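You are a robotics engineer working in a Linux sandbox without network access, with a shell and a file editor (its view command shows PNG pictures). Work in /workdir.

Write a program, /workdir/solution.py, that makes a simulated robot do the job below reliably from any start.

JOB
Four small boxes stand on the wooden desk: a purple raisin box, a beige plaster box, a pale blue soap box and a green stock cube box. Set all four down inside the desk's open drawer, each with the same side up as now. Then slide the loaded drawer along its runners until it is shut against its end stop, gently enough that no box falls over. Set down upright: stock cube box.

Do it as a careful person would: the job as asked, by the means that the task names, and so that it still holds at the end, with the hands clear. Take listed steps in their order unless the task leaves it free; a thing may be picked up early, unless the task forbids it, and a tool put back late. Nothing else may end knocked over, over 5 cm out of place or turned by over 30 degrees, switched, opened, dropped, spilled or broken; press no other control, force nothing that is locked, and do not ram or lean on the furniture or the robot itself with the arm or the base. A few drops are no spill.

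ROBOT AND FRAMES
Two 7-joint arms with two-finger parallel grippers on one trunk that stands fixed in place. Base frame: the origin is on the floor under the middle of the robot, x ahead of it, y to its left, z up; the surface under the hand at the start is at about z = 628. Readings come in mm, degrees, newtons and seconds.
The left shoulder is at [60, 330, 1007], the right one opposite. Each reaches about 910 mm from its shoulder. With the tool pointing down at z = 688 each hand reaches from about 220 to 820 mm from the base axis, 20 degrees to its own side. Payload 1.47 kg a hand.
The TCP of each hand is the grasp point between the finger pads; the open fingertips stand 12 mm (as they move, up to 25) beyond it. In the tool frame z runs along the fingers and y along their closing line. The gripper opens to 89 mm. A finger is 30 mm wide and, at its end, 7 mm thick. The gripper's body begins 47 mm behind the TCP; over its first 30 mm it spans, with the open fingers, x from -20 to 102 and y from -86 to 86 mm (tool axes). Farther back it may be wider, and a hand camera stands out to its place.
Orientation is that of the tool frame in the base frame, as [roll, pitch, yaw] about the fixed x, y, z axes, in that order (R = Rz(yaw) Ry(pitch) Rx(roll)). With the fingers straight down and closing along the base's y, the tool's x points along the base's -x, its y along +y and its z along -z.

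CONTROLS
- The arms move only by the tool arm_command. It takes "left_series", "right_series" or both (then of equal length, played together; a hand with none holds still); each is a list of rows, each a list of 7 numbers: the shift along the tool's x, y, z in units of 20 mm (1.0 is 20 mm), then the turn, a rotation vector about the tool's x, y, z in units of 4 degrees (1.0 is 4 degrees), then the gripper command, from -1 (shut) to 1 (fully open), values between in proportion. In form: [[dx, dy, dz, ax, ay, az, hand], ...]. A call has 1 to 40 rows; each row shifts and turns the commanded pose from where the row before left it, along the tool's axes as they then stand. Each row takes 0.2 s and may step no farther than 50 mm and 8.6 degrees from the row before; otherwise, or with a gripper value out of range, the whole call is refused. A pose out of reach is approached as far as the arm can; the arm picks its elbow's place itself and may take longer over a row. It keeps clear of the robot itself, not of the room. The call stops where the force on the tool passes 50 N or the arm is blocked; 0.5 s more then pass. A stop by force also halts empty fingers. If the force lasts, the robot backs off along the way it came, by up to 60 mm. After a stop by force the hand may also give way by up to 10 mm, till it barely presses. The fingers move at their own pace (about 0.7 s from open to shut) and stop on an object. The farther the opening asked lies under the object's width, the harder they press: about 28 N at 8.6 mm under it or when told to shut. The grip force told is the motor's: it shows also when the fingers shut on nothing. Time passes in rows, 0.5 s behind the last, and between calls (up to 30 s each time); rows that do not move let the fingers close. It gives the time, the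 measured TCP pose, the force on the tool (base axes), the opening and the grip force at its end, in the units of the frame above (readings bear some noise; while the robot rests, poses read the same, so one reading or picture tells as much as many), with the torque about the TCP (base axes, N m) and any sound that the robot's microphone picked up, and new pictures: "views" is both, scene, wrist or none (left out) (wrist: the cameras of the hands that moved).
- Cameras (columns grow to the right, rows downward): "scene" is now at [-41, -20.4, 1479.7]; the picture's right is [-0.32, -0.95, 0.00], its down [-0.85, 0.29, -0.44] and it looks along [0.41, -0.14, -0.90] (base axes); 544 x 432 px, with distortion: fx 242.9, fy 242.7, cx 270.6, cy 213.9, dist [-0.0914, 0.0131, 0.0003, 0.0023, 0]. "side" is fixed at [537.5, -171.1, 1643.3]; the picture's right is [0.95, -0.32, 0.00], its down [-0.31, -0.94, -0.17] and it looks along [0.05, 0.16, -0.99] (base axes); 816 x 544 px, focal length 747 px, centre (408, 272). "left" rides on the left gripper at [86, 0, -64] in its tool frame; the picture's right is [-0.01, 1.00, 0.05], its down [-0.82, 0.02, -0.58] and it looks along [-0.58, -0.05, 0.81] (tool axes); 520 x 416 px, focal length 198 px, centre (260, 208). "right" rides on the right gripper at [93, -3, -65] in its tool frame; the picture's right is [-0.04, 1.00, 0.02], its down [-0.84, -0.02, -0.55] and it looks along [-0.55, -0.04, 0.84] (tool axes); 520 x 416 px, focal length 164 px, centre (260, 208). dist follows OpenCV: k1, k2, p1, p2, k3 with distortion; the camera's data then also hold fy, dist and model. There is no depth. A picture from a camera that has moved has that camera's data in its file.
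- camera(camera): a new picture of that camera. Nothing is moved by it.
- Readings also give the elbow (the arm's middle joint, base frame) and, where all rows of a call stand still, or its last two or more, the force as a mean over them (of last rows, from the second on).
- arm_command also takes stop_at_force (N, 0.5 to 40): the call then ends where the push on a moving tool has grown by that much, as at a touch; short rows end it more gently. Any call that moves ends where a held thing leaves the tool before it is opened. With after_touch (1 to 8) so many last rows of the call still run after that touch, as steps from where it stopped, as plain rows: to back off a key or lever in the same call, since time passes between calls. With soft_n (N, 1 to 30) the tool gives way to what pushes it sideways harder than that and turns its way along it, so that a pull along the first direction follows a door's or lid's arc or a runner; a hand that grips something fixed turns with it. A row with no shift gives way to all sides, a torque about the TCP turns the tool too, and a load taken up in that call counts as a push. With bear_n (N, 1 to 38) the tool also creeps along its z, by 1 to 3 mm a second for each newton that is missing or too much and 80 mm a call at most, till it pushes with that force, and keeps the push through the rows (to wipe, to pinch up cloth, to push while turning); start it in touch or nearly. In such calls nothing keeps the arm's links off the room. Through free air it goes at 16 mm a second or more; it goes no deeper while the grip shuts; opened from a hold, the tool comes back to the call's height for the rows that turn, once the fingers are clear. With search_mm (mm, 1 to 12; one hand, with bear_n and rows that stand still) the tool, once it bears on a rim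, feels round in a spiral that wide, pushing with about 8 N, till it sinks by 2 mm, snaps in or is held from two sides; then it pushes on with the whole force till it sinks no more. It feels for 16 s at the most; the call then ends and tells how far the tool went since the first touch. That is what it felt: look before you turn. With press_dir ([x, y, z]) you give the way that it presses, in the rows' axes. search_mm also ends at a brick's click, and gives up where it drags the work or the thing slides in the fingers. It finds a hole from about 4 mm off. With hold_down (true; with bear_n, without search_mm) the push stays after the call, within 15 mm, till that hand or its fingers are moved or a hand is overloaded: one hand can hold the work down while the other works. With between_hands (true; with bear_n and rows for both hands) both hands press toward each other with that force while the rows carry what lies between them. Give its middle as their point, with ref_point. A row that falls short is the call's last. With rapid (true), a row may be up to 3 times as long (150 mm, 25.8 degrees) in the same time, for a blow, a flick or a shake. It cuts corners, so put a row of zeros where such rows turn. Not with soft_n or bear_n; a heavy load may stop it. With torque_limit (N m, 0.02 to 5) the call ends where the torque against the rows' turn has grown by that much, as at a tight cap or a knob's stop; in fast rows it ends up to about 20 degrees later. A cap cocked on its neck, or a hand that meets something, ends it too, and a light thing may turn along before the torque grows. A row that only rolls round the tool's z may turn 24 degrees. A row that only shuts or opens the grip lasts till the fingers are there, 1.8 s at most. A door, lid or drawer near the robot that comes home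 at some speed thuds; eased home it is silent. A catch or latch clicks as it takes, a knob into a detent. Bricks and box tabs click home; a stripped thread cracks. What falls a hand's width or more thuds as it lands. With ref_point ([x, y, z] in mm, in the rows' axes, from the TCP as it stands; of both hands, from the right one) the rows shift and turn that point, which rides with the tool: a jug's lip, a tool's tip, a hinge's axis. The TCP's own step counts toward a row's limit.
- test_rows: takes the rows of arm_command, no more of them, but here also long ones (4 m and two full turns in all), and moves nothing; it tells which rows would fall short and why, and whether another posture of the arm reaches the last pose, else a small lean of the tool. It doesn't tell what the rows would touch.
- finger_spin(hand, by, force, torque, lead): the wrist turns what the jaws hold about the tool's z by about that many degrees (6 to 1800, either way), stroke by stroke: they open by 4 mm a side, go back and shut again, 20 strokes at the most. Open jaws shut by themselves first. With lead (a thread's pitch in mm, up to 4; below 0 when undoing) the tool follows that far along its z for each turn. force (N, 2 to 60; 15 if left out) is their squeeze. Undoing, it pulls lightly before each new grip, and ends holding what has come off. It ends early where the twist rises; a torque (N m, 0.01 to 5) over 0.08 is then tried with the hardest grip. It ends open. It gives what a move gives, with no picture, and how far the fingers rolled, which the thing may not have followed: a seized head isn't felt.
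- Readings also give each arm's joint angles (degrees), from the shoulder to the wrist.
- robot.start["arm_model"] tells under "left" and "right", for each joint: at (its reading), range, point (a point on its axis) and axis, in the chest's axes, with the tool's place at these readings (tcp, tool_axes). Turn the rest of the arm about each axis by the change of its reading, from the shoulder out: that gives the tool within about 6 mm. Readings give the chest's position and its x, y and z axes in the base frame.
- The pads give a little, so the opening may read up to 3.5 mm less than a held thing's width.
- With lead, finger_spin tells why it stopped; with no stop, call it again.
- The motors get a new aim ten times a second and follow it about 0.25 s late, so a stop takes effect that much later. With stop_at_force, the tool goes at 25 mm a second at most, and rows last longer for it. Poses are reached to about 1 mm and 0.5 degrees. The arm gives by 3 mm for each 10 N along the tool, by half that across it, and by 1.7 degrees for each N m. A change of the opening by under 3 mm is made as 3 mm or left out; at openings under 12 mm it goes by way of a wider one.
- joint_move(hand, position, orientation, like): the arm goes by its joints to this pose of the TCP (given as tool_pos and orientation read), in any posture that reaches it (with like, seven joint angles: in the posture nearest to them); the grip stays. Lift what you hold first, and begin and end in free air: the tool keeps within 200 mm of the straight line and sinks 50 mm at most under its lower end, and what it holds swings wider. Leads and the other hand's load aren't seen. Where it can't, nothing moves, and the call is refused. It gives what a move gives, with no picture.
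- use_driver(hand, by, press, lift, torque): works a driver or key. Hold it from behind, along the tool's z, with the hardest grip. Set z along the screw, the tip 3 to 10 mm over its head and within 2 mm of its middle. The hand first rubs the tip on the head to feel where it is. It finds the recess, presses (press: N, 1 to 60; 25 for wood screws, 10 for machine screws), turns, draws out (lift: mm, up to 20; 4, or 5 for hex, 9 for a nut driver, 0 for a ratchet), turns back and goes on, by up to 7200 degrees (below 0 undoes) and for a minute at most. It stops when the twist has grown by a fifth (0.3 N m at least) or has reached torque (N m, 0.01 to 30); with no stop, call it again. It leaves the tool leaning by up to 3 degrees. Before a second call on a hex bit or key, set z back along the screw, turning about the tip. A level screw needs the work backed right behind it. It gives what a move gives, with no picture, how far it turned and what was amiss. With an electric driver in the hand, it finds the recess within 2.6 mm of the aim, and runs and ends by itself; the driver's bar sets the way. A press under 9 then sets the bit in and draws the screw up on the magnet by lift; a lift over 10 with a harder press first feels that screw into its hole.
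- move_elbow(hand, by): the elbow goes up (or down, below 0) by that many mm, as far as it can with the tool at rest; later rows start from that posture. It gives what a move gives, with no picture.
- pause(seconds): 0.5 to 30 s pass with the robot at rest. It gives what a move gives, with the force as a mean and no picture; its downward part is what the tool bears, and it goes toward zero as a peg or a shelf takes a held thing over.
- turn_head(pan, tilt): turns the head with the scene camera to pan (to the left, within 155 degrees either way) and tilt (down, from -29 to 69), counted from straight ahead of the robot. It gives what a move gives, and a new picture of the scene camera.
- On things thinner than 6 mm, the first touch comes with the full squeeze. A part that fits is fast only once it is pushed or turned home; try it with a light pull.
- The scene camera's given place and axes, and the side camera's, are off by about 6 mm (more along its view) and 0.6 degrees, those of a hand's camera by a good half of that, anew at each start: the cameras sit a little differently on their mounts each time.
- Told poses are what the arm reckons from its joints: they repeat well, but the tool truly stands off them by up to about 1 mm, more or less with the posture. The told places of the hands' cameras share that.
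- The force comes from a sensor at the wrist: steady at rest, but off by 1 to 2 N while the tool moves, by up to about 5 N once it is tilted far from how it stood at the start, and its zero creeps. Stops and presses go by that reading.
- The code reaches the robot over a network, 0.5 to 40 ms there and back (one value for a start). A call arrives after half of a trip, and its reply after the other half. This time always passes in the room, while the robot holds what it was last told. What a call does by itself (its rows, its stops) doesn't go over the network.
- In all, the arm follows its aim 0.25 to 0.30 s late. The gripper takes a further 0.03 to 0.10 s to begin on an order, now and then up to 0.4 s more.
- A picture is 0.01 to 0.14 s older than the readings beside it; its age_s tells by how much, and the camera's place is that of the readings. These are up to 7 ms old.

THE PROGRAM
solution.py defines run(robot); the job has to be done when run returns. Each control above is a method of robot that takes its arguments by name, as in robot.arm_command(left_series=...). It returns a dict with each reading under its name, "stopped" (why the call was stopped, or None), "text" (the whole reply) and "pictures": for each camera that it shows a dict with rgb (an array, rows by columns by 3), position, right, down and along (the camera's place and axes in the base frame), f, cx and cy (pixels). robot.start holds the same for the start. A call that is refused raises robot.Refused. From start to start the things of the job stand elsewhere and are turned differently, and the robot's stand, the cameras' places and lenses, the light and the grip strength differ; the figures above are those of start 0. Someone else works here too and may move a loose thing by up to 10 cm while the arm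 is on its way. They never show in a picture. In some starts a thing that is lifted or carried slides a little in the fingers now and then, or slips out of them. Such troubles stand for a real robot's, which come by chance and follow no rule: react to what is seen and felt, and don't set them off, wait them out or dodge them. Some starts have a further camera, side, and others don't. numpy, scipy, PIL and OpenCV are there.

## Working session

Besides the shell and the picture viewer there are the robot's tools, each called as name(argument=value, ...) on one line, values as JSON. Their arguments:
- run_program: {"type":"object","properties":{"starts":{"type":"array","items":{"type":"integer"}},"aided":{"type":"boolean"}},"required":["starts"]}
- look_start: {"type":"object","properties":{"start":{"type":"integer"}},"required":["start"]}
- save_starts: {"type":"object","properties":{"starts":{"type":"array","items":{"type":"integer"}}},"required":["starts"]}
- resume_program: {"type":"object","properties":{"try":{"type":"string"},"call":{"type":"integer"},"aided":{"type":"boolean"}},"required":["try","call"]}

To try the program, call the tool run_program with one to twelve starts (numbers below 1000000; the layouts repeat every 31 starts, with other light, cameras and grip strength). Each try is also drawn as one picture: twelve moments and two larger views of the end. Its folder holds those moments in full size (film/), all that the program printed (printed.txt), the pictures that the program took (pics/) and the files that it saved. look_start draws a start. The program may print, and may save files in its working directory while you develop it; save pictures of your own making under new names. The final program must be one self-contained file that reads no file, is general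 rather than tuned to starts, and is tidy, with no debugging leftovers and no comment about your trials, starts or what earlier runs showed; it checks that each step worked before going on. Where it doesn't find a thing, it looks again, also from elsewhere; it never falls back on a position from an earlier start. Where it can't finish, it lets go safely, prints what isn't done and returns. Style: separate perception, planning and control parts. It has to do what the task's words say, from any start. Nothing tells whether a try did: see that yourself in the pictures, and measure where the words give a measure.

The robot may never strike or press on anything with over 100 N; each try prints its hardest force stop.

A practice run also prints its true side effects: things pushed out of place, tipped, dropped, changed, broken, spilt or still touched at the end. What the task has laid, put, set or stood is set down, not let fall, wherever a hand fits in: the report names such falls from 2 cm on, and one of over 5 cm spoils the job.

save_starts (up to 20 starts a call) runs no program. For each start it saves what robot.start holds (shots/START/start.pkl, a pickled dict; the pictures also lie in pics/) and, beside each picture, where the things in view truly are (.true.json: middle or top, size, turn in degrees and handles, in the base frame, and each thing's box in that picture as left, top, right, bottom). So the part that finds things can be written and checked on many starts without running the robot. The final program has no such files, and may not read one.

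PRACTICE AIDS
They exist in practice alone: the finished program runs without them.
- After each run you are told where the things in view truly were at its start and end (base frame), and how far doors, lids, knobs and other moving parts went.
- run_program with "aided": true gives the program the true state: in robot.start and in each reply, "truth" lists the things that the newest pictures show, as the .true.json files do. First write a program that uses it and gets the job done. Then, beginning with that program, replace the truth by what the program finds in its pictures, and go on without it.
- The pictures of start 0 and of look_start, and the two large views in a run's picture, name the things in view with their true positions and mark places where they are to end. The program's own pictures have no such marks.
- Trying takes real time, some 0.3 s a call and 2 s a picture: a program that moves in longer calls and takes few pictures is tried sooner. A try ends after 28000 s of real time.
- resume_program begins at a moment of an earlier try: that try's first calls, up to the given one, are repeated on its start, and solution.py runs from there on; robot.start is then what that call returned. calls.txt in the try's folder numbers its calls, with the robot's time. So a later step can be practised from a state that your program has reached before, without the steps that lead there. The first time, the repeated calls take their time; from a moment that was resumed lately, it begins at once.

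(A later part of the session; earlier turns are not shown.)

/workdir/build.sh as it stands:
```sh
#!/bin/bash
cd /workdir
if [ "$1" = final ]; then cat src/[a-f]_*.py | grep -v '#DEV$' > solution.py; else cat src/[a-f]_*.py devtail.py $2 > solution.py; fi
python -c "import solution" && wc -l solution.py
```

```bash
cd /workdir && sed -n 331,630p src/d_plan.py; cat src/e_control.py
```

```text
        return poses

    def grasps(self, hand, box, neighbours, rolling=None):
        """The ways in which a hand can pick up a box, the best first."""
        arm, desk = self.arms[hand], self.scene.desk
        obstacles, floors = self.obstacles(hand, neighbours), Obstacles(desk.supports())
        height = 2 * box.half[2] + 40
        if desk.holds(box) or box.askew:
            obstacles, height = obstacles.plus(desk.supports()[:1 + box.askew]), max(height, 95)
        found = []
        for rolled, tools, holds, cost, width, span in grip_families(
                box, box.rolls_needed if rolling is None else rolling):
            wrists = tools[:, :3, 3] - 247 * tools[:, :3, 2]
            usable = (span < WIDEST_GRIP) & (norm(wrists - arm.shoulder) < 725)
            centres, radii = carried(inverse(holds), arm.housing)
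            usable &= (centres[..., 2] - radii).min(1) + rolled.half[2] > 6
            usable[usable] = floors.clearance(*carried(tools[usable], arm.housing)) > 6
            order = np.flatnonzero(usable)[np.argsort(cost[usable], kind="stable")]
            closing = tools[0, :3, 1]
            rise = Z - closing[2] * closing
            for part in np.split(order, range(180, len(order), 180)):
                if not len(part) or (found and cost[part[0]] > found[0].reach.cost + 1):
                    break
                gaps, room = self._openings(arm, tools[part], width, span[part], obstacles)
                part, gaps, room = part[room > 1], gaps[room > 1], room[room > 1]
                if not len(part):
                    continue
                reaches = self.reaches(hand, tools[part], height * rise / norm(rise),
                                       cost[part] + squeeze_cost(room, 9),
                                       arm.hand_balls(FULL_GAP), obstacles.plus([box]))
                found += [Grasp(hand, box, reach, replace(rolled, pose=holds[part[k]], askew=False),
                                width, gaps[k], room[k]) for k, reach in reaches.items()]
                found.sort(key=lambda grasp: grasp.reach.cost)
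        return found

    @staticmethod
    def _openings(arm, tools, width, span, obstacles):
        """For each tool pose, the opening with most room on both sides of the fingers."""
        gaps = np.unique(np.minimum(width + np.array([5, 8, 12, 17, 24, 32]), FULL_GAP))
        outside = [obstacles.clearance(*carried(tools, np.vstack([pad_balls(g), linkage_balls(g)])))
                   for g in gaps]
        room = np.minimum(outside, (gaps[:, None] - span) / 2)
        housing = obstacles.clearance(*carried(tools, arm.housing)) - 2
        return gaps[room.argmax(0)], np.minimum(room.max(0), housing)

    def places(self, grasp, in_drawer=True, count=700):
        """Free places for a gripped box, on the drawer's floor or on the desk's top."""
        arm, desk, load = self.arms[grasp.hand], self.scene.desk, grasp.load
        area = desk.inside if in_drawer else ((10, 300), (-20, desk.left_end - 10))
        surface, *others = desk.supports()[::-1 if in_drawer else 1]
        yaw = self.random.integers(24, size=count) * 15 * DEG
        yaw[::2] = self.random.integers(4, size=len(yaw[::2])) * 90 * DEG
        extent = np.abs(turn(Z, yaw)[:, :2, :3]) @ load.half + 9
        low, high = np.array(area).T
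        spare = high - low - 2 * extent
        spot = low + extent + self.random.random((count, 2)) * spare
        poses = desk.frame @ level_pose(*spot.T, desk.floor * in_drawer + load.half[2], yaw)
        tools = poses @ inverse(load.pose)
        balls = self.laden_balls(grasp, release_gap(grasp.width))
        beside = [box for box in self.scene.neighbours(grasp.box) if desk.holds(box) == in_drawer]
        obstacles = self.obstacles(grasp.hand, beside).plus(others)
        room = obstacles.clearance(*carried(tools, balls))
        off_surface = Obstacles([surface]).clearance(*carried(tools, arm.hand_balls(grasp.width - 2)))
        good = np.flatnonzero((spare.min(1) > 0) & (room > 4) & (off_surface > 0.5))
        if not len(good):
            return []
        cost = squeeze_cost(room, 18) / 2 + 0.3 * np.abs(np.sin(2 * yaw))
        reaches = self.reaches(grasp.hand, tools[good], 95 * Z, cost[good], balls, obstacles)
        for reach in reaches.values():
            reach.cost += 0.25 * np.abs(reach.posture - grasp.reach.posture).max()
        return [Place(replace(load, pose=poses[good[k]]), reach) for k, reach in reaches.items()]

    def laden_balls(self, grasp, gap):
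        """A hand together with the box that it grips."""
        load = np.column_stack(carried(grasp.load.pose, outline_balls(grasp.load.half)))
        return np.vstack([self.arms[grasp.hand].hand_balls(gap), load])

    def pick_order(self, hands, last_hand):
        """Grasps for as many of the waiting boxes as can be stored, with their possible places.

        The easiest box goes first, which makes room for the fingers at its neighbours.
        """
        standing, order, options = list(self.scene.boxes.values()), [], {}
        waiting = [box for box in self.scene.waiting() if box.rolls_needed < 2]
        while waiting:
            for box in waiting:
                if box not in options:
                    near = [b for b in standing if b is not box]
                    options[box] = [g for hand in hands for g in self.grasps(hand, box, near)]
            ranked = sorted((g for box in waiting for g in options[box]),
                            key=lambda g: g.reach.cost + 1.0 * (g.hand != last_hand))
            choice = self._first_with_places(ranked)
            if choice is None:
                break
            order.append(choice)
            taken, last_hand = choice[0].box, choice[0].hand
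            waiting.remove(taken)
            standing.remove(taken)
            options = {box: options[box] for box in waiting if taken.distance(box.middle) > 170}
        return order

    def _first_with_places(self, grasps, in_drawer=True):
        """The first grasp that leaves a good choice of places, else the one that leaves most."""
        tried, best = [], None
        for grasp in grasps:
            if any(g.box is grasp.box and g.hand == grasp.hand
                   and (np.abs(g.load.pose - grasp.load.pose) < (0.1, 0.1, 0.1, 15)).all()
                   for g in tried):
                continue
            tried.append(grasp)
            places = self.places(grasp, in_drawer)
            if places and (best is None or len(places) > 2 * len(best[1])):
                best = grasp, places
            if len(places) >= 30 or len(tried) >= (8 if best else 30):
                break
        return best

    def arrange(self, order):
        """Places for the first box of an order, best for the boxes that follow first."""
        beam = [(0.0, [])]
        for grasp, places in order:
            centres, radii = carried(np.array([place.reach.tool for place in places]),
                                     self.laden_balls(grasp, release_gap(grasp.width)))
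            low = centres[0, :, 2] - radii < self.scene.desk.frame[2, 3]
            own, rooms, grown = np.array([place.reach.cost for place in places]), {}, []
            spots = np.array([place.box.middle for place in places])
            for total, chosen in beam:
                room = np.full(len(places), FAR)
                for place in chosen:
                    if id(place) not in rooms:
                        rooms[id(place)] = Obstacles([place.box]).clearance(centres[:, low], radii[low])
                    room = np.minimum(room, rooms[id(place)])
                cost = total + own + squeeze_cost(room, 18) / 2
                free = [i for i in np.argsort(cost) if room[i] > 5]
                grown += [(cost[i], chosen + [places[i]])
                          for i in spread_out(spots, free, 5 if chosen else 24)]
            if not grown:
                break
            beam = sorted(grown, key=lambda entry: entry[0])[:120]
        firsts = {id(chosen[0]): chosen[0] for _, chosen in beam if chosen}
        return list(firsts.values())

    def carry(self, grasp, now, tool, place):
        """Tool poses that take a gripped box, low over the desk, to above its place, or None."""
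        hand, load, desk = grasp.hand, grasp.load, self.scene.desk
        start, end = inverse(desk.frame) @ [tool @ load.pose, place.box.pose]
        routes = level_routes(start, end, load.half[2] + np.array([desk.floor + 20, 20, 45, 68, 100]))
        turns = np.abs(np.diff(routes[..., :3, :3], axis=0)).max((2, 3))
        strides = np.maximum(norm(np.diff(routes[..., :3, 3], axis=0)), 120 * turns)
        cost = (strides * (40 + self._fall(load, routes[1:, :, :3, 3]))).sum(0)
        gone = np.pad(strides.cumsum(0), ((1, 0), (0, 0)))

        tools, balls = desk.frame @ routes @ inverse(load.pose), self.laden_balls(grasp, grasp.width)
        beside = self.obstacles(hand, self.scene.boxes.values()).plus(self.mounts)
        ends = beside.clearance(*carried(np.array([tool, place.reach.tool]), balls)) - 2.5
        needed = np.minimum(ends[0] + 0.04 * gone, ends[1] + 0.04 * (gone[-1] - gone)).clip(max=12)
        for part in np.array_split(np.argsort(cost), 12):
            sinking = [tools[-1, part] + share * (place.reach.tool - tools[-1, part])
                       for share in (0.33, 0.67, 1)]
            postures, through = self.arms[hand].follow(np.tile(now, (len(part), 1)),
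                                                       [*tools[:, part], *sinking])
            part, postures = part[through], postures[:len(tools), through]
            clear = (self.room(hand, postures, balls, self.everything(hand)) > needed[:, part]).all(0)
            if clear.any():
                return tools[:, part[clear][0]]
        return None

    def _fall(self, load, middles):
        """How bad a fall of the load would be from these places, which are in the desk frame."""
        desk, (x, y, z) = self.scene.desk, np.moveaxis(middles, -1, 0)
        (near, _), (_, half) = desk.inside
        over_top = (x > 15) & (y < desk.left_end - 15)
        over_floor = (x > near + 20) & (np.abs(y) < half - 20)
        fall = z - load.half[2] - np.select([over_top, over_floor], [0, desk.floor], -700)
        for box in self.scene.boxes.values():
            beneath = desk.to_base(middles) * (1, 1, 0) + box.middle * Z
            fall += 150 * (box.distance(beneath) < load.half[:2].mean())
        return np.maximum(fall, 0)

    # ---- Preparing a box that cannot be stored as it stands ----

    def regrasp(self, hands, box):
        """A grasp and places on the desk that bring a box a step nearer to being stored, or None."""
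        neighbours = self.scene.neighbours(box)
        for rolling in (True, False):
            grasps = [g for hand in hands for g in self.grasps(hand, box, neighbours, rolling)]
            choice = self._first_with_places(sorted(grasps, key=lambda g: g.reach.cost), False)
            if choice is None:
                continue
            grasp, places = choice
            rated = []
            for place in sorted(places[:40], key=lambda place: place.reach.cost)[:16]:
                onward = self.grasps(grasp.hand, place.box, neighbours)
                if onward:
                    rated.append((place.reach.cost + onward[0].reach.cost, len(rated), place))
            if rated:
                return grasp, [place for *_, place in sorted(rated)]
        return None

    def drag(self, hand, box, most_cost):
        """A way to draw the box to where the hand has an easy enough grasp, or None."""
        arm, balls = self.arms[hand], self.arms[hand].hand_balls(Drag.GAP)
        tilt, bearing = grid(np.radians([0, 20, 35, 45, 54, -20, -35, -45, -54]),
                             np.arange(0, 360, 15) * DEG)
        tools = turn(Z, bearing) @ turn(Y, tilt) @ DOWN
        pads, radii = carried(tools, pad_balls(Drag.GAP) * (1, 0, 1, 1))
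        lowest = pads[..., 2:] < pads[..., 2:].min(1, keepdims=True) + 0.1
        touch = (pads * lowest).sum(1) / lowest.sum(1) - radii[0] * Z
        tools = shift(*(box.middle + box.half[2] * Z - touch).T) @ tools
        neighbours = self.scene.neighbours(box)
        obstacles = self.obstacles(hand, neighbours)
        solid = obstacles.plus(self.scene.desk.supports())
        clear = solid.clearance(*carried(tools, balls)) > 6
        reaches = self.reaches(hand, tools[clear], 45 * Z, (tilt[clear] / (30 * DEG)) ** 2,
                               arm.hand_balls(FULL_GAP), obstacles.plus([box]))
        reaches = sorted(reaches.values(), key=lambda reach: reach.cost)
        for move in self._free_moves(hand, box, obstacles)[:12] if reaches else ():
            grasps = self.grasps(hand, replace(box, pose=move @ box.pose), neighbours)
            if not grasps or grasps[0].reach.cost > most_cost:
                continue
            for reach in reaches:
                way = between(reach.tool, move @ reach.tool, 4)
                postures, through = arm.follow(reach.posture[None], way[:, None])
                if through[0] and self.room(hand, postures, balls, solid).min() > 6:
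                    return Drag(hand, box, reach, move)
        return None

    def _free_moves(self, hand, box, obstacles):
        """Shifts of a box that keep it on the desk and meet nothing, the most promising first."""
        desk = self.scene.desk
        length, bearing = grid((40, 75, 110), np.arange(0, 360, 15) * DEG)
        moves = shift(*(length * [np.cos(heading(box.pose) + bearing),
                                  np.sin(heading(box.pose) + bearing)]))
        ways = np.array([between(box.pose, move @ box.pose, 10) for move in moves])
        outline = outline_balls(box.half)
        room = obstacles.clearance(*carried(ways, outline))
        ends = ways[:, -1, :3, 3]
        x, y, _ = desk.local(ends).T
        steady = (np.abs(np.c_[np.cos(bearing), np.sin(bearing)]) * 1.3 * box.half[2] < box.half[:2]).all(1)
        free = room.min(1) > min(obstacles.clearance(*carried(box.pose[None], outline))[0], 6) - 1
        good = steady & free & (x > 25) & (y < desk.left_end - 25)
        cost = norm(ends - self.arms[hand].shoulder) - 3 * np.minimum(room[:, -1], 35) + 0.3 * length
        return moves[good][np.argsort(cost[good])]

    # ---- Pushing the drawer ----

    def best_strokes(self, hands, working, posture):
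        """Strokes of one hand that take the drawer as far as it can be pushed in one go."""
        for until in self.scene.desk.opening * np.array([0, 0.35, 0.6, 0.8]):
            found = [stroke for hand in hands for stroke in
                     self.strokes(hand, posture if hand == working else self.idle[hand], until)]
            if found:
                best = min(found, key=lambda stroke: stroke.cost + (stroke.hand != working))
                return [stroke for stroke in found if stroke.hand == best.hand]
        return []

    def strokes(self, hand, now, until):
        """Ways to push the drawer from where it stands to an opening, the best first."""
        arm, desk = self.arms[hand], self.scene.desk
        tilt, bearing, spin, across, depth = grid(
            np.radians([0, 12, 28, 42, 52]), np.radians([-50, -25, 0, 25, 50]),
            np.arange(0, 360, 30) * DEG, (-170, -110, -55, 55, 110, 170), (22, 40, 62))
        touch = turn(Z, bearing) @ turn(Y, -tilt) @ turn(Z, spin) @ DOWN
        pads, radii = carried(touch, pad_balls(0))
        foremost = pads[np.arange(len(pads)), pads[..., 0].argmax(1)]
        target = np.c_[np.full(len(pads), desk.RECESS - radii[0]), across, desk.front_top - depth]
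        touch = shift(*(target - foremost).T) @ touch

        ended = replace(desk, opening=until)
        behind_pads = np.vstack([linkage_balls(0), arm.housing])
        balls = arm.hand_balls(0)
        at_end = desk.frame @ shift(-until) @ touch
        start = desk.frame @ shift(-desk.opening - Stroke.LEAD) @ touch
        obstacles = self.everything(hand)
        room = np.minimum.reduce([
            Obstacles([ended.top(), ended.knob()]).clearance(*carried(at_end, balls)),
            Obstacles([ended.front()]).clearance(*carried(at_end, behind_pads)) + 8,
            obstacles.plus(self.mounts).clearance(*carried(start, balls))])
        good = np.flatnonzero(room > 10)
        if not len(good):
            return []
        q, reached = arm.solve(start[good])
        good, q = good[reached], q[reached]
        if not len(good):
            return []
        ways = [desk.frame @ shift(-opening) @ touch[good]
                for opening in np.linspace(desk.opening, until - 20, 9)]
        postures, through = arm.follow(q, ways)
        postures = np.concatenate([q[None], postures])
        through &= self.link_room(hand, postures, obstacles).min(0) > 10
        cost = (arm.strain(postures).max(0) + squeeze_cost(room[good], 20) / 2
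                + np.abs(across[good]) / 100 + np.abs(bearing[good]) + np.abs(np.sin(spin[good]))
                + 0.2 * np.abs(q - now).max(1))
        return [Stroke(hand, touch[good[k]], until, q[k], cost[k])
                for k in np.argsort(cost) if through[k]]


# ======================================================================================
# Control
# ======================================================================================

class Trouble(Exception):
    """A step did not go as planned."""


class Body:
    """The robot's readings and motions, in poses, postures and views."""

    MOST_ROWS = 38

    def __init__(self, robot):
        self.robot, self.reading = robot, dict(robot.start)
        chest = make_pose(self.reading["chest position"], np.array(self.reading["chest axes"]).T)
        self.arms, self.asked_gap = {}, {}
        self.mounts = {"scene": Mount(4, 0.4), "left": Mount(2, 0.22), "right": Mount(2, 0.22)}
        for hand in HANDS:
            lens = inverse(self.tool(hand)) @ camera_pose(robot.start["pictures"][hand])
            self.arms[hand] = Arm(robot.start["arm_model"][hand], chest, lens)
            self.asked_gap[hand] = self.gap(hand)
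        self.first_views = {camera: self.view(camera, robot.start["pictures"][camera])
                            for camera in self.mounts}

    def _call(self, control, **arguments):
        """Runs a control and gives the reason why it was stopped, if any."""
        try:
            reply = getattr(self.robot, control)(**arguments)
        except self.robot.Refused as refusal:
            raise Trouble(f"{control} was refused: {refusal}") from refusal
        self.reading.update(reply)
        return reply["stopped"]

    def tool(self, hand):
        rotation = Rotation.from_euler("xyz", self.reading[f"{hand}_orientation"], degrees=True)
        return make_pose(self.reading[f"{hand}_tool_pos"], rotation.as_matrix())

    def posture(self, hand):
        return np.radians(self.reading[f"{hand}_joint angles"])

    def gap(self, hand):
        return self.reading[f"{hand}_finger_gap"]

    def force(self, hand):
        return np.array(self.reading[f"{hand}_force"])

    def holds(self, hand):
        """Whether something keeps the fingers from the opening that they were asked for."""
        return (self.gap(hand) > self.asked_gap[hand] + 2.5
                and self.reading[f"{hand}_grip_force"] > 6)

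    def view(self, camera, picture):
        balls = []
        for hand, arm in self.arms.items():
            balls += [np.column_stack(arm.link_balls(self.posture(hand))),
                      np.column_stack(carried(self.tool(hand), arm.hand_balls(self.gap(hand)))),
                      [(*(arm.shoulder - drop * Z), 60) for drop in (70, 140, 210)]]
        wide_open = camera in HANDS and self.gap(camera) > FULL_GAP - 1
        fingertips = Fingertips(self.tool(camera), self.gap(camera)) if wide_open else None
        return View(picture, self.mounts[camera], np.vstack(balls), fingertips)

    def look(self, camera):
        """A picture taken once the robot has come to rest."""
        self.rest()
        self._call("camera", camera=camera)
        return self.view(camera, self.reading["pictures"][camera])

    def look_around(self, pan_degrees, tilt_degrees):
        self._call("turn_head", pan=pan_degrees, tilt=tilt_degrees)
        return self.look("scene")

    def rest(self):
        self._call("pause", seconds=0.5)

    def swing(self, hand, q):
        """Goes to a posture by the joints or, if that is refused, along the tool's way there."""
        way = self.arms[hand].tool(np.linspace(self.posture(hand), q, 12))
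        angles = Rotation.from_matrix(way[-1, :3, :3]).as_euler("xyz", degrees=True)
        try:
            return self._call("joint_move", hand=hand, position=way[-1, :3, 3].tolist(),
                              orientation=angles.tolist(), like=np.degrees(q).tolist())
        except Trouble:
            say('joint_move refused')  #DEV
            return self.slide(hand, way[1:])

    def slide(self, hand, goals, speed=100.0, **limits):
        """Goes straight to a pose, or through a stack of poses, at `speed` mm a second."""
        poses = [self.tool(hand)]
        for goal in goals.reshape(-1, 4, 4):
            way = inverse(poses[-1]) @ goal
            length = max(norm(way[:3, 3]), 200 * norm(rotation_vector(way[:3, :3])))
            poses.extend(between(poses[-1], goal, int(length / (0.2 * speed)) + 1))
        steps = inverse(poses[:-1]) @ poses[1:]
        rows = np.c_[steps[:, :3, 3] / 20, rotation_vector(steps[:, :3, :3]) / (4 * DEG)]
        for part in np.array_split(rows, len(rows) // self.MOST_ROWS + 1):
            stopped = self._play(hand, part, **limits)
            if stopped:
                return stopped
        return None

    def set_gap(self, hand, gap):
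        self.asked_gap[hand] = float(np.clip(gap, 0, FULL_GAP))
        return self._play(hand, np.zeros((2, 6)))

    def _play(self, hand, rows, **limits):
        grip = min(2 * self.asked_gap[hand] / FULL_GAP - 1, 1.0)
        series = [row + [grip] for row in rows.tolist()]
        return self._call("arm_command", **{f"{hand}_series": series}, **limits)
```

```bash
cd /workdir && cat devtail.py devdrop.py rep.sh dev.py t20.py t21.py tplan.py; ls runs
```

```text
import pickle, time
DEV = {}
TN={"raisin box":'box of raisins',"plaster box":'box of plasters',"soap box":'soap box',"stock cube box":'stock cube box'}
def say(*a):
    if 'f' in DEV:
        with np.printoptions(precision=1, suppress=True, legacy='1.25'):
            print(f"[{DEV['job'].body.reading['t']:.0f} #{DEV['n']}]", *a, file=DEV['f'], flush=True)
def dev_take(reply):
    t = reply.get('truth') or []
    for x in (t['things'] if isinstance(t, dict) else t): DEV['th'][x['name']] = x
def dev_save(control, arguments, reply):
    r = dict(reply); r['pictures'] = {c: dict(p, rgb=cv2.imencode('.png', np.asarray(p['rgb']))[1]) for c, p in (reply.get('pictures') or {}).items() if c != 'side'}
    pickle.dump((control, arguments, r), DEV['rec']); DEV['rec'].flush()
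def dev_begin(job):
    replay = getattr(job.body.robot, 'replay', None) if 'replay' in dir(job.body.robot) else None
    DEV.update(job=job, f=replay or open('say.txt', 'w'), th={}, n=0, rec=open('/dev/null' if replay else 'rec.pkl', 'wb'))
    dev_take(job.body.robot.start); dev_save('start', {}, job.body.robot.start)
    call = job.body._call
    def logged(control, **arguments):
        DEV['n'] += 1
        try: s = call(control, **arguments)
        except Trouble as e:
            dev_save(control, arguments, {'refused': str(e)}); say('REFUSED', e); raise
        dev_take(job.body.reading); dev_save(control, arguments, job.body.reading)
        text = job.body.reading['text']
        if s and 'as much as was asked' not in s: say('STOP', control, s[:150])
        if 'heard' in text: say('HEARD', text[text.index('heard'):][:80].split('\n')[0])
        return s
    job.body._call = logged
def dev_errors(scene, boxes):
    th = DEV.get('th')
    if not th: return
    out = []
    for b in boxes:
        t = th.get(TN[b.name])
        if t: out.append(f"{b.name[:3]} {norm(b.middle - t['centre']):.1f}/{(np.degrees(heading(b.pose)) - t['yaw'] + 90) % 180 - 90:.0f}" + (f" TILT{t['tilt']}" if t['tilt'] > 2 else ''))
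    if out: say('  err', *out)
def dev_held(m, grasp):
    body, hand = m.body, m.hand
    if 'dev_drop' in globals(): dev_drop(m, grasp)
    if not DEV.get('th'): return
    body.look(hand); t = DEV['th'][TN[grasp.box.name]]
    say('  held', (np.array(t['centre']) - (body.tool(hand) @ grasp.load.pose)[:3, 3]), t['tilt'])

def dev_drop(m, grasp):
    # test of the recovery: let each box go once, tilted, from where it is carried
    body, hand = m.body, m.hand
    done = DEV.setdefault('dropped', set()); rng = DEV.setdefault('rng', np.random.default_rng(int(abs(body.robot.start['left_tool_pos'][0]*10 + np.asarray(body.robot.start['pictures']['scene']['rgb']).sum()))))
    if grasp.box.name in done: return
    done.add(grasp.box.name)
    t0 = body.tool(hand); balls = m.planner.laden_balls(grasp, grasp.width); P = m.plan(); arm = body.arms[hand]
    up = shift(z=rng.uniform(20, 60)) @ t0
    for _ in range(40):
        t = shift(*(m.scene.desk.frame[:3, :2] @ (rng.normal(size=2) * (15, 40) + (170 * (rng.random() < .35), 0)))) @ up @ turn(Y, rng.uniform(-.9, .9)) @ turn(X, rng.uniform(-.6, .6))
        q, ok = arm.follow(body.posture(hand)[None], np.concatenate([up[None], between(up, t, 8)])[:, None])
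        if ok[0] and P.room(hand, q, balls, P.everything(hand)).min() > 10 and P._fall(grasp.load, m.scene.desk.local((t @ grasp.load.pose)[:3, 3][None]))[0] < 600: break
    else: t = up
    body.slide(hand, np.array([up, t])); say('DROP', grasp.box.name, m.scene.desk.local(t[:3, 3]))
    body.set_gap(hand, FULL_GAP); m._keep(grasp)
#!/bin/bash
# unusual lines of the runs of one batch
for d in $(ls -d /workdir/runs/$1* | sort -V); do echo "== $(basename $d)"; python - $d <<'P'
import sys,re
for l in open(sys.argv[1]+'/say.txt'):
    w=l.split(); k=w[2]; num=[float(x) for x in re.findall(r'-?\d+\.?\d*',l.split(']',1)[1])]
    show=True
    if k=='found': show='True' in l or num[0]<.6
    elif k=='side': show=True
    elif k=='err': show='TILT' in l or max(num[::2])>3
    elif k=='plan': show=num[0]>5 or 'rolls' in l
    elif k=='confirm': show=num[0]<.3 or num[2]>7
    elif k=='grip': show=abs(num[0]-num[1]+1)>3 or num[2]<14 or max(map(abs,num[3:]))>4
    elif k=='held': show=max(map(abs,num[:3]))>9 or num[3]>9
    elif k=='set': show=not -3<num[0]<10
    elif k=='off': show=max(map(abs,num))>20
    elif k=='stroke': show=num[1]>3
    elif k=='pushed': show=num[1]>14
    elif k=='end': show=abs(num[0])>5 or 'True' not in l
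    elif k=='HEARD': show=False
    elif k=='opening': show='True' in l and num[0]>24
    if show: print(l.rstrip()[:170])
P
done
import pickle,time,glob,json,sys,os
for f in sorted(glob.glob('/workdir/src/[a-f]_*.py')): exec(compile(open(f).read(),f,'exec'))
exec(open('/workdir/devtail.py').read())
from summ import truth
np.set_printoptions(precision=1,suppress=True,linewidth=200)
exec(open('/workdir/truthlib.py').read())
def start(n): return pickle.load(open(f'/workdir/shots/{n}/start.pkl','rb'))
from types import SimpleNamespace as NS
from mont import mont
LOGS={int(p.split('start')[1].split('/')[0]):p for p in sorted(glob.glob('/workdir/runs/00[4-9]_*/log.pkl'))}
def body(n): return Body(NS(start=start(n)))
def start_views(n,side=False):
    B=body(n); return B,[B.view(c,p) for c,p in B.robot.start['pictures'].items() if side or c!='side']
def load(n,tags=None):
    L=pickle.load(open(LOGS[n] if n in LOGS else n,'rb'))
    st=dict(L[0][3]); st['pictures']={l[1]:l[2] for l in L if l[0]=='start'}
    B=Body(NS(start=st)); out=[]
    for tag,c,p,r,th in L:
        if c=='side' or tags and tag.split()[0] not in tags: continue
        B.reading.update(r); v=B.view(c,p); v.tag=tag; v.camera=c; v.th=th; out.append(v)
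    return B,out
def bgr(v): return np.ascontiguousarray(np.clip(v.rgb[...,::-1],0,255).astype(np.uint8))
def derr(d,t):
    m=inverse(t.frame)@d.frame; return np.r_[m[:3,3],np.degrees(np.arctan2(m[1,0],m[0,0])),d.opening-t.opening]

def draw(v,traces,things=(),k=2):
    im=cv2.resize(np.clip(v.rgb[...,::-1],0,255).astype(np.uint8),None,fx=k,fy=k,interpolation=cv2.INTER_CUBIC)
    f=lambda p:tuple(int(x) for x in np.round((p+.5)*k-.5))
    for t in traces:
        if t.view is not v: continue
        m=v.project(edge_points(t.thing)[t.index])
        for p,q,a,su in zip(m,t.pixels,t.agrees(),t.sureness):
            if not a and su>.3: cv2.line(im,f(p),f(q),(255,0,255))
            cv2.circle(im,f(p),1,(0,255,0) if a else (0,0,255),-1)
    for b in things:
        c=v.project(b.at(CORNERS))
        for i,j in EDGES: cv2.line(im,f(c[i]),f(c[j]),(255,255,0),1,cv2.LINE_AA)
    return im
def berr(b,t):
    return np.r_[b.middle-t.middle,(np.degrees(heading(b.pose)-heading(t.pose))+90)%180-90,2*(b.half-t.half)]
CC={'veneer':(0,110,200),'lining':(0,200,230),'dark':(50,50,50),'purple':(255,0,200),'maroon':(0,0,255),'blue':(255,100,0),'green':(0,255,0),'paper':(255,255,120)}
def classes(v):
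    im=sum(v.shares[k][...,None]*np.array(c) for k,c in CC.items())+(1-v.share(CC))[...,None]*255
    return (im*(.4+.6*cv2.resize(np.float32(v.unmasked),tuple(v.size)))[...,None]).astype(np.uint8)

def records(folder):
    f=open(glob.glob(f'/workdir/runs/{folder}*/rec.pkl' if not os.path.exists(f'/workdir/runs/{folder}') else f'/workdir/runs/{folder}/rec.pkl')[0],'rb')
    while True:
        try: c,a,r=pickle.load(f)
        except EOFError: return
        for p in r.get('pictures',{}).values(): p['rgb']=cv2.imdecode(p['rgb'],-1)
        yield c,a,r
class Diverged(BaseException): pass
class Replay:
    class Refused(Exception): pass
    def __init__(self,folder,until=1e9,out=sys.stdout):
        self.it=records(folder); self.start=next(self.it)[2]; self.replay=out; self.n=0; self.until=until
    def __getattr__(self,name):
        def call(**kw):
            self.n+=1
            c,a,r=next(self.it,(None,0,0))
            if c!=name or self.n>self.until: raise Diverged(self.n)
            if 'refused' in r: raise self.Refused(r['refused'])
            return r
        return call
def replay(folder,until=1e9,quiet=False):
    try: run(Replay(folder,until,open('/dev/null','w') if quiet else sys.stdout))
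    except Diverged as e: print('stopped at',e)
    return DEV['job']
def rec_views(folder):
    it=records(folder); st=next(it)[2]; B=Body(NS(start=st)); th={}
    def take(r):
        t=r.get('truth') or []
        for x in (t['things'] if isinstance(t,dict) else t): th[x['name']]=x
    take(st)
    def gen():
        for n,(c,a,r) in enumerate(it,1):
            B.reading.update(r); take(r)
            if c=='camera':
                v=B.view(a['camera'],r['pictures'][a['camera']]); v.n=n; v.camera=a['camera']; v.th=dict(th); yield v
    return B,gen()
from dev import *
f,a,b=sys.argv[1],int(sys.argv[2]),int(sys.argv[3]); d=None; th={}
for n,(c,k,r) in enumerate(records(f)):
    t=r.get('truth') or []
    for x in (t['things'] if isinstance(t,dict) else t): th[x['name']]=x
    if d is None and 'left desk drawer' in th: d=true_desk(th)
    if a<=n<=b and 'refused' not in r:
        h=k.get('hand') or ('left' if 'left_series' in k else 'right' if 'right_series' in k else None)
        if h: p=np.array(r[h+'_tool_pos']); print(n,c,r['t'],d.local(p) if d else p,np.array(r[h+'_orientation']),r[h+'_finger_gap'],r[h+'_grip_force'],r[h+'_force'],len(k.get(h+'_series',[])),(r['stopped'] or '')[:100])
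from dev import *
M=[]
for a in sys.argv[2:]:
    f,ns=a.split(':'); ns=list(map(int,ns.split(',')))
    B,vs=rec_views(f)
    for v in vs:
        if v.n in ns: im=bgr(v); cv2.putText(im,f'{f[9:]}#{v.n}',(4,18),0,.6,(0,255,255),2); M.append(im)
cv2.imwrite('v/a.png',mont(M,int(sys.argv[1])))
from dev import *
def mk(n):
    th=truth(n); B=body(n); desk=true_desk(th)
    sc=Scene(); sc.desk=desk; sc.boxes={k:true_box(th,k) for k in TN}; sc.clutter=[c.grown(2) for c in true_clutter(th,desk)]
    P=Planner(B.arms,sc); arms=B.arms; P.idle={h:arms[h].rest for h in HANDS}; hands=[]
    for h in HANDS:
        for q in P.rest_postures(h,P.idle[h]):
            if P.room(h,P.idle[h][None],arms[h].hand_balls(89),P.everything(h))[0]>0 and P.path(h,P.idle[h],q,arms[h].hand_balls(89),P.everything(h)): P.idle[h]=q; hands.append(h); break
    return P,sc,arms,hands
def desc(g): return f"{g.box.name[:3]} {g.hand[0]} c{g.reach.cost:.0f} t{np.degrees(np.arccos(-g.reach.tool[2,2].clip(-1,1))):.0f}"
if __name__=='__main__':
  for n in (map(int,sys.argv[1:]) if sys.argv[1:] else range(31)):
    P,sc,arms,hands=mk(n); o=f'{n:2d} '; h=None; tc=0
    while sc.waiting():
        order=P.pick_order(hands,h)
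        if not order: o+=' NONE'; break
        g=order[0][0]; p=P.arrange(order)[0]; h=g.hand; del sc.boxes[g.box.name]
        q=arms[h].solve(g.reach.tool[None],g.reach.posture,slack=4*DEG)[0][0]; t0=time.time()
        w=P.carry(g,q,g.reach.tool,p); tc=max(tc,time.time()-t0)
        o+='| '+desc(g)+(' NOCARRY ' if w is None else ' L%.0f F%.0f '%(sc.desk.local((w[0]@g.load.pose)[:3,3])[2]-g.load.half[2],P._fall(g.load,sc.desk.local((w@g.load.pose)[:,:3,3])).max()))
        sc.boxes[p.box.name]=p.box; sc.set_down.add(p.box.name)
    print(o,'%.1fs'%tc)
003_start0
004_start0
004_start11
004_start21
005_start12
005_start13
005_start14
005_start17
005_start19
005_start24
005_start25
005_start3
005_start8
005_start9
006_start14
006_start19
006_start26
007_start100
007_start101
007_start102
007_start103
007_start104
007_start93
007_start94
007_start95
007_start96
007_start97
007_start98
007_start99
008_start108
008_start121
```

```bash
cd /workdir && cp -r src src_bak3 && ./build.sh final && cut -c1-170 runs/008_start108/say.txt | grep -v "err\|confirm" | head -120
```

```text
2317 solution.py
[13 #7] off [-8. -0.  9.  0. -0.  0.  0.] False
[20 #14] found raisin box False 0.88 76 [ 87.4 228.9  11. ] [59.9 42.2 22. ] 0
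[20 #14] found plaster box False 0.83 96 [254.2  62.8  12.5] [99.8 65.3 25. ] 0
[20 #14] found soap box False 0.88 124 [64.3 -6.1 14.9] [88.4 56.6 29.9] 0
[20 #14] found stock cube box False 0.83 83 [151.5 104.4  24.7] [69.5 29.6 49.5] 0
[20 #14] plan plaster box left cost 0.0 tilt 0 room 11.7 gap 89 
[36 #23] grip 63.6 65.3 26.5 [-0.1  0.1  0.7]
[50 #26] DROP plaster box [ -93.  -172.5  152. ]
[51 #27] HEARD heard: thud
[51 #27] TROUBLE the plaster box slipped out of the fingers
[79 #50] found plaster box False 0.24 181 [-110.  -176.   -61.3] [65.6 25.  98.1] 0
[79 #50] found plaster box True 0.69 188 [-110.1 -174.7  -62.2] [ 24.8  64.  101.4] 39
[79 #50] side plaster box [-1.  0.  0.] [([-1, 0, 0], 0.21), ([1, 0, 0], 0.0), ([1, 0, 0], -0.07), ([-1, 0, 0], -0.13)]
[79 #50] plan stock cube box left cost 0.0 tilt 0 room 16.0 gap 61 
[101 #61] grip 26.7 29.4 24.4 [-0.6 -0.3  1.7]
[112 #64] DROP stock cube box [-60.4  18.5  98.8]
[114 #65] HEARD heard: thud
[114 #65] TROUBLE the stock cube box slipped out of the fingers
[117 #67] off [ 5.  0. -5. -0. -2.  0.  1.] False
[127 #77] off [-6. -0.  6.  0. -1. -0.  1.] False
[129 #78] off [-14.   0.  14.  -0.  -0.  -0.   1.] True
[140 #86] found stock cube box False 0.97 156 [-19.4  78.3 -93.6] [69.1 49.7 29.7] 0
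[140 #86] side stock cube box [-0. -1.  0.] [([0, 1, 0], -0.14), ([0, -1, 0], 0.03), ([0, 1, 0], -0.05), ([0, -1, 0], 0.01)]
[140 #86] plan raisin box left cost 0.0 tilt 0 room 16.0 gap 75 
[145 #87] off [ 6.  0. -6. -0.  1. -0. -1.] False
[156 #96] grip 41.2 42.6 27.0 [-0.3  0.4  0.3]
[167 #99] DROP raisin box [-107.5   -8.1   72.6]
[169 #100] TROUBLE the raisin box slipped out of the fingers
[183 #113] off [-4. -0.  4.  0. -1. -0.  1.] False
[194 #122] found raisin box False 0.86 188 [-100.1  -13.8  -96.6] [60.  41.8 22.1] 0
[194 #122] side raisin box [0. 0. 1.] [([0, 0, -1], -0.0), ([0, 0, -1], -0.07), ([0, 0, 1], -0.1), ([0, 0, 1], 0.26)]
[194 #122] plan raisin box left cost 0.0 tilt 0 room 15.2 gap 74 
[210 #131] grip 41.2 41.8 27.1 [-0.4  0.   0.7]
[220 #135]   held [-0.7  0.7 -0.6] 0
[224 #137] set 0.4 [ 0.  -0.2  0.6] 41.2
[230 #142] plan plaster box left cost 1.1 tilt 23 room 12.6 gap 89 rolls
[249 #151] grip 63.6 63.7 26.8 [-0.5 -0.1  0.9]
[263 #156]   held [ 0.1  0.3 -0.1] 1
[272 #158] set 0.8 [-1.1  0.4  1.8] 63.1
[278 #163] plan soap box left cost 1.2 tilt 21 room 7.3 gap 88 
[292 #172] grip 56.0 56.3 23.7 [ 0.  -0.2  0.8]
[304 #175] DROP soap box [-131.2  139.   109.7]
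[305 #176] HEARD heard: thud
[305 #176] TROUBLE the soap box slipped out of the fingers
[318 #187] off [-14.  -0.  14.  -0.   1.  -0.  -0.] True
[326 #195] found soap box False 0.88 218 [-126.2   85.8  -92.7] [88.3 56.3 30.1] 0
[326 #195] side soap box [0. 0. 1.] [([0, 0, -1], -0.25), ([0, 0, -1], -0.14), ([0, 0, 1], -0.16), ([0, 0, 1], 0.2)]
[326 #195] plan soap box left cost 0.1 tilt 7 room 12.0 gap 80 
[333 #196] off [ 5. -0. -5.  0.  0. -0. -0.] True
[344 #204] grip 56.0 56.3 23.6 [-0.3 -0.3  0.4]
[354 #208]   held [-0.7  0.3 -1.3] 0
[358 #210] set 0.5 [-0.6 -0.1 -0.7] 56.0
[363 #215] regrasp
[363 #215] plan stock cube box left cost 1.0 tilt 14 room 7.7 gap 82 rolls
[380 #224] grip 46.1 50.0 16.4 [-1.2 -0.6  5.6]
[392 #228]   held [-22.7 -22.3  -7.8] 90
[396 #230] set 17.6 [-0.1 -0.1  0.1] 46.1
[402 #235] TROUBLE the stock cube box does not show where it was expected
[413 #245] found stock cube box False 0.92 115 [ 82.2 157.2  14.6] [69.3 48.9 29.4] 0
[413 #245] side stock cube box [ 0. -1.  0.] [([0, 1, 0], 0.16), ([0, -1, 0], 0.3), ([0, 1, 0], 0.2), ([0, -1, 0], 0.31)]
[413 #245] plan stock cube box left cost 5.0 tilt 36 room 9.8 gap 89 rolls
[417 #246] off [ 5. -0. -5. -0.  1.  1. -0.] True
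[428 #254] grip 65.2 69.3 17.0 [-1.4  0.   5.7]
[438 #258]   held [ 0.5  1.9 -1.4] 0
[448 #260] set 0.8 [0.3 0.6 1.6] 65.2
[458 #267] off [-4. -0.  5.  0. -0. -0.  1.] True
[474 #281] stroke left 0.0 1.8 [  0.8   0.   -0.6 -10.7 -51.8 -67.7]
[489 #285] pushed 13.7 12.9
[495 #286] end 1.4 2.0 True False
[499 #287] end 1.3 1.1 True False
[506 #292] opening seen 0.0 True
```

```bash
cd /workdir && cut -c1-170 runs/008_start121/say.txt | grep -v "confirm" | head -130; cat runs/008_start121/printed.txt
```

```text
[12 #7] off [ 6. -0. -7.  1.  1. -0. -0.] True
[17 #13] found raisin box False 0.79 71 [177.3  96.4  11. ] [60.8 42.4 22.1] 0
[17 #13] found plaster box False 0.72 88 [ 58.3 235.7  12.6] [99.9 64.  25. ] 0
[17 #13] found soap box False 0.76 101 [39.6 41.6 15. ] [87.1 56.7 30. ] 0
[17 #13] found stock cube box False 0.95 78 [234.2 208.2  24.6] [69.6 29.3 49.3] 0
[17 #13]   err rai 1.9/-0 pla 2.4/1 soa 1.7/-0 sto 1.4/0
[17 #13] plan plaster box right cost 0.0 tilt 0 room 12.4 gap 89 
[28 #16]   err pla 1.4/1
[34 #21]   err pla 1.0/1
[36 #22] grip 63.1 64.0 24.0 [-0.3 -0.1  0.7]
[48 #25] DROP plaster box [-117.6  159.1   76.9]
[50 #26] HEARD heard: thud
[50 #26] TROUBLE the plaster box slipped out of the fingers
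[72 #47] found plaster box False 0.71 163 [-164.5  170.6  -94. ] [100.1  65.   25. ] 0
[72 #47] side plaster box [0. 0. 1.] [([0, 0, -1], 0.0), ([0, 0, -1], -0.26), ([0, 0, 1], -0.12), ([0, 0, 1], 0.28)]
[72 #47]   err rai 1.1/-0 soa 0.9/-0 sto 1.0/0 pla 2.3/1
[72 #47] plan soap box right cost 0.0 tilt 0 room 8.5 gap 74 
[82 #50]   err soa 0.8/-0
[89 #55]   err soa 0.8/-0
[92 #56] grip 55.9 56.8 26.0 [ 0.2 -0.4 -0.2]
[103 #59] DROP soap box [-88.8  16.7  98.7]
[104 #60] HEARD heard: thud
[104 #60] TROUBLE the soap box slipped out of the fingers
[126 #80] found soap box False 0.95 206 [-66.7  14.2 -92.1] [87.4 56.4 29.7] 0
[126 #80] side soap box [0. 0. 1.] [([0, 0, -1], -0.03), ([0, 0, -1], -0.07), ([0, 0, 1], -0.19), ([0, 0, 1], 0.19)]
[126 #80]   err rai 0.9/-1 sto 0.8/0 pla 2.2/1 soa 1.2/0
[126 #80] plan soap box right cost 0.1 tilt 7 room 16.0 gap 88 
[134 #83]   err soa 1.2/0
[142 #88]   err soa 0.9/0
[144 #89] grip 55.9 56.3 25.5 [-0.3 -0.5  0.4]
[154 #93]   held [ 1.8  2.4 -1.8] 0
[158 #95] set 1.4 [-0.3  0.   0.3] 55.9
[163 #100]   err soa 1.2/0
[163 #100] plan stock cube box right cost 0.9 tilt 28 room 16.0 gap 61 
[171 #104]   err sto 0.7/0
[179 #109]   err sto 0.7/0
[180 #110] grip 27.1 28.8 23.6 [-0.3 -0.7 -0.4]
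[193 #113] DROP stock cube box [-55.5 -30.4 138.9]
[195 #114] HEARD heard: thud
[195 #114] TROUBLE the stock cube box slipped out of the fingers
[221 #137] found stock cube box False 0.91 204 [-91.4 -94.1 -93. ] [69.1 49.1 29.4] 0
[221 #137] side stock cube box [ 0. -1.  0.] [([0, 1, 0], 0.0), ([0, -1, 0], 0.01), ([0, 1, 0], -0.08), ([0, -1, 0], 0.03)]
[221 #137]   err rai 1.0/-1 pla 1.9/1 soa 1.1/0 sto 1.6/-0 TILT90
[221 #137] plan raisin box right cost 1.3 tilt 21 room 13.6 gap 89 
[230 #142]   err rai 1.0/-1
[238 #147]   err rai 0.9/-1
[240 #148] grip 59.3 61.5 24.6 [-0.2 -0.6  0.2]
[251 #151] DROP raisin box [-142.9 -143.8   71.4]
[253 #152] HEARD heard: thud
[253 #152] TROUBLE the raisin box slipped out of the fingers
[278 #174] found raisin box False 0.69 193 [-159.2 -150.   -96.3] [60.  41.4 22. ] 0
[278 #174] side raisin box [0. 0. 1.] [([0, 0, -1], -0.01), ([0, 0, -1], -0.03), ([0, 0, 1], -0.02), ([0, 0, 1], 0.23)]
[278 #174]   err pla 1.8/1 soa 1.1/0 sto 1.6/0 TILT90 rai 0.6/0
[278 #174] plan raisin box right cost 0.8 tilt 0 room 13.6 gap 89 
[286 #177]   err rai 0.5/0
[294 #182]   err rai 0.6/0
[297 #183] grip 58.8 59.9 25.0 [-1.1 -0.6  0. ]
[307 #187]   held [0.7 0.1 1.1] 0
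[312 #189] set -1.0 [-0.6 -1.   0.4] 58.8
[317 #194]   err rai 0.8/-0
[317 #194] plan plaster box right cost 6.5 tilt 0 room 2.8 gap 89 
[327 #198]   err pla 1.7/1
[335 #203]   err pla 1.7/1
[341 #204] grip 70.1 65.0 25.8 [-6.5  2.5  6.9]
[346 #207] TROUBLE the fingers did not close on the plaster box as expected
[357 #217]   err pla 2.0/-1 soa 1.1/0 sto 1.6/0 TILT90 rai 0.8/-0
[357 #217] plan plaster box right cost 6.5 tilt 0 room 2.8 gap 89 
[364 #221]   err pla 2.0/-1
[372 #226]   err pla 2.0/-1
[378 #227] grip 69.6 65.0 26.6 [-8.2  3.8  9.1]
[380 #228] STOP arm_command stopped in row 5 (right hand): the force on the tool passed its limit at 50 N (the readings are from after the stop); the commanded pose is no
[380 #228] HEARD heard: crack
[380 #228] TROUBLE the plaster box slipped out of the fingers
[404 #249] found plaster box False 0.68 158 [-164.3  174.9  -94.9] [100.6  65.   25.2] 0
[404 #249] side plaster box [0. 0. 1.] [([0, 0, -1], 0.0), ([0, 0, -1], -0.2), ([0, 0, 1], -0.19), ([0, 0, 1], 0.2)]
[404 #249]   err soa 0.7/0 sto 1.0/-0 TILT90 rai 1.0/0 pla 2.3/0
[404 #249] plan plaster box right cost 1.7 tilt 0 room 5.7 gap 89 
[410 #252]   err pla 2.3/0
[418 #257]   err pla 2.1/0
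[424 #258] grip 66.7 65.0 26.2 [-6.2  2.2  5.5]
[435 #260] TROUBLE the plaster box slipped out of the fingers
[440 #265] off [ 5. -0. -5.  0.  1. -0. -1.] True
[458 #281] found plaster box False 0.59 217 [-166.   156.3  -95.3] [100.9  62.1  24.9] 0
[458 #281] found plaster box True 0.64 212 [-166.4  155.5  -83.9] [97.5 60.2 24.9] 14
[458 #281] side plaster box [0. 0. 1.] [([0, 0, -1], 0.0), ([0, 0, -1], -0.23), ([0, 0, 1], -0.21), ([0, 0, 1], 0.2)]
[458 #281]   err soa 1.3/0 sto 1.8/-0 TILT90 rai 1.2/0 pla 12.0/1
[458 #281] plan stock cube box right cost 6.6 tilt 54 room 8.2 gap 86 rolls
[466 #285]   err sto 1.7/-0 TILT90
[474 #290]   err sto 1.5/-0 TILT90
[477 #291] grip 65.5 69.0 18.8 [-2.  -0.7  2.1]
[490 #295]   held [-2.1 -1.  -4.8] 6
[498 #297] set 6.6 [-0.8  0.   0.8] 65.5
[503 #302]   err sto 2.0/-0
[503 #302] TROUBLE no box can be gripped
[516 #313]   err soa 1.2/0 rai 1.2/0 pla 12.0/1 sto 2.0/-0
[516 #313] plan plaster box right cost 23.5 tilt 18 room 1.1 gap 72 
[524 #317]   err pla 12.0/1
[524 #317] TROUBLE the plaster box does not show where it was expected
[536 #327]   err soa 1.1/0 rai 1.1/0 pla 12.0/1 sto 2.1/-0
[536 #327] plan plaster box right cost 19.1 tilt 22 room 1.0 gap 67 
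[543 #331]   err pla 12.0/0
[543 #331] TROUBLE the plaster box does not show where it was expected
[548 #336] off [ 6. -0. -7.  1.  1. -1. -1.] True
[553 #342]   err soa 1.0/0 rai 1.1/0 pla 12.0/0 sto 2.1/-0
[553 #342] plan plaster box right cost 17.2 tilt 22 room 1.0 gap 67 
[559 #346]   err pla 12.0/0
[568 #351]   err pla 12.0/0
[570 #352] grip 49.9 59.4 0.1 [-0.9 -0.6 -0.2]
[574 #355] TROUBLE the fingers did not close on the plaster box as expected
[579 #360] off [ 6. -0. -6.  0.  1. -0. -1.] True
[585 #366]   err soa 0.9/0 rai 1.1/0 pla 12.5/3 sto 2.1/-0
[585 #366] plan plaster box right cost 19.7 tilt 17 room 1.0 gap 67 
[593 #370]   err pla 12.5/2
[601 #375]   err pla 12.5/2
[603 #376] grip 49.9 59.4 0.3 [-0.1  0.5  2.4]
[608 #379] TROUBLE the fingers did not close on the plaster box as expected
[622 #389]   err soa 0.8/0 rai 1.1/0 pla 12.9/3 sto 2.2/-0
[622 #389] TROUBLE no box can be gripped
[635 #399]   err soa 0.8/0 rai 1.2/0 pla 12.8/3 sto 2.3/-0
[635 #399] TROUBLE no box can be gripped
Looking again, as the plaster box slipped out of the fingers.
Looking again, as the soap box slipped out of the fingers.
Looking again, as the stock cube box slipped out of the fingers.
Looking again, as the raisin box slipped out of the fingers.
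Looking again, as the fingers did not close on the plaster box as expected.
Looking again, as the plaster box slipped out of the fingers.
Looking again, as the plaster box slipped out of the fingers.
Looking again, as no box can be gripped.
Looking again, as the plaster box does not show where it was expected.
Looking again, as the plaster box does not show where it was expected.
Looking again, as the fingers did not close on the plaster box as expected.
Looking again, as the fingers did not close on the plaster box as expected.
Looking again, as no box can be gripped.
Looking again, as no box can be gripped.
Giving up, as not all boxes could be stored.
Not done: the plaster box is not in the drawer; the drawer is not shut.
```

```bash
cd /workdir && python t21.py 2 008_start121:198,203,226,257 && python t20.py 008_start121 198 207 && python t20.py 008_start121 222 229;  python t20.py 008_start121 253 261; cat truthlib.py
```

```text
199 arm_command 328.6 [-177.8  171.9   11.4] [-179.8    0.1 -140.2] 88.8 0.0 [-0.9, -0.4, -0.2] 2 
200 arm_command 329.3 [-177.7  171.8   11.4] [ 179.8   -0.2 -140.7] 88.8 0.0 [-0.6, -0.4, -0.1] 1 
201 arm_command 333.7 [-177.9  172.1  -83.4] [-179.8    0.  -140.7] 88.8 0.0 [-0.6, -0.3, -0.2] 19 
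204 arm_command 341.1 [-176.6  176.5  -81. ] [ 179.8    0.1 -139.2] 70.1 25.8 [-6.5, 2.5, 6.9] 2 
205 arm_command 342.7 [-176.5  176.7  -80.9] [ 179.9    0.1 -139.1] 88.8 0.2 [-0.7, -0.5, -0.5] 2 
206 arm_command 344.9 [-178.9  167.4    8.7] [ 180.     0.3 -141.9] 88.8 0.0 [-0.8, -0.8, -0.4] 8 
207 arm_command 345.9 [-179.   167.3    8.6] [ 180.     0.3 -141.9] 88.8 0.1 [-0.8, -0.7, -0.2] 2 
222 arm_command 365.4 [-177.6  172.1   11.8] [-179.8    0.2 -140.4] 88.8 0.1 [-0.9, -0.7, -0.4] 2 
223 arm_command 366.1 [-177.7  172.1   10.6] [ 179.8   -0.2 -140.4] 88.8 0.1 [-1.0, -0.7, -0.2] 1 
224 arm_command 370.5 [-177.9  172.5  -83.5] [ 179.8   -0.2 -140.3] 88.8 0.0 [-0.6, -0.6, -0.2] 19 
227 arm_command 378.0 [-176.9  176.9  -81.2] [ 180.    -0.1 -139.1] 69.6 26.6 [-8.2, 3.8, 9.1] 2 
228 arm_command 379.5 [-179.6  177.   -69.6] [-179.4   -0.8 -138.9] 78.0 0.1 [-0.9, -1.1, -0.5] 13 stopped in row 5 (right hand): the force on the tool passed its limit at 50 N (the readings are from
229 arm_command 380.7 [-178.9  177.6  -69.5] [-179.4   -0.8 -139. ] 88.8 0.1 [-0.9, -0.6, -0.2] 2 
253 arm_command 411.3 [-165.5  175.9   10.9] [-179.8   -0.1   41.1] 88.8 0.0 [-0.7, -0.3, -0.2] 2 
254 arm_command 412.1 [-164.5  175.2   12. ] [179.9   0.3  41.1] 88.8 0.0 [-0.5, -0.7, 0.0] 1 
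255 arm_command 416.7 [-164.4  175.5  -84.3] [179.9  -0.3  41.6] 88.8 0.0 [-0.7, -0.3, 0.1] 20 
258 arm_command 424.2 [-164.5  178.5  -82.3] [179.3  -0.3  41.3] 66.7 26.2 [-6.2, 2.2, 5.5] 2 
259 arm_command 427.5 [-163.3  174.    42.1] [179.9  -0.4  41.6] 55.9 0.1 [-0.7, -0.2, -0.3] 13 
260 arm_command 435.3 [-178.   110.9   43.5] [179.9   0.3  41.1] 55.9 0.1 [-0.9, 0.1, 0.2] 36 
261 arm_command 436.6 [-178.   111.    43.5] [179.9   0.3  41.1] 88.8 0.1 [-1.1, -0.5, 0.1] 2 
TN={"raisin box":'box of raisins',"plaster box":'box of plasters',"soap box":'soap box',"stock cube box":'stock cube box'}
def true_desk(th):
    d=th['left desk drawer']; i=th['inside of the left desk drawer']
    h=np.array(d['handles'][0]); v=np.array(i['top'])-h
    a=.5*(np.radians(i['yaw']+90)+np.arctan2(v[1],v[0])); u=np.array([np.cos(a),np.sin(a),0])
    o=np.array(i['top'])+u*(d['now']-200)+[0,0,108]
    return Desk(level_pose(*o,a),d['now'])
def true_box(th,name):
    t=th[TN[name]]
    return Box(level_pose(*t['centre'],t['yaw']*DEG),np.array(t['size'])/2,name)
def true_speaker(th,desk):
    if 'speaker' in th:
        t=th['speaker']; h=t['foot_top_z'][1]-t['foot_top_z'][0]
        return Block(level_pose(*t['centre'],t['yaw']*DEG),np.array([55,65,95.] if h>150 else [55,95,65.]))
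    return Block(desk.frame@level_pose(145,-88,95,-82*DEG),np.array([55,65,95.]))
def true_clutter(th,desk): return [true_speaker(th,desk)]
```

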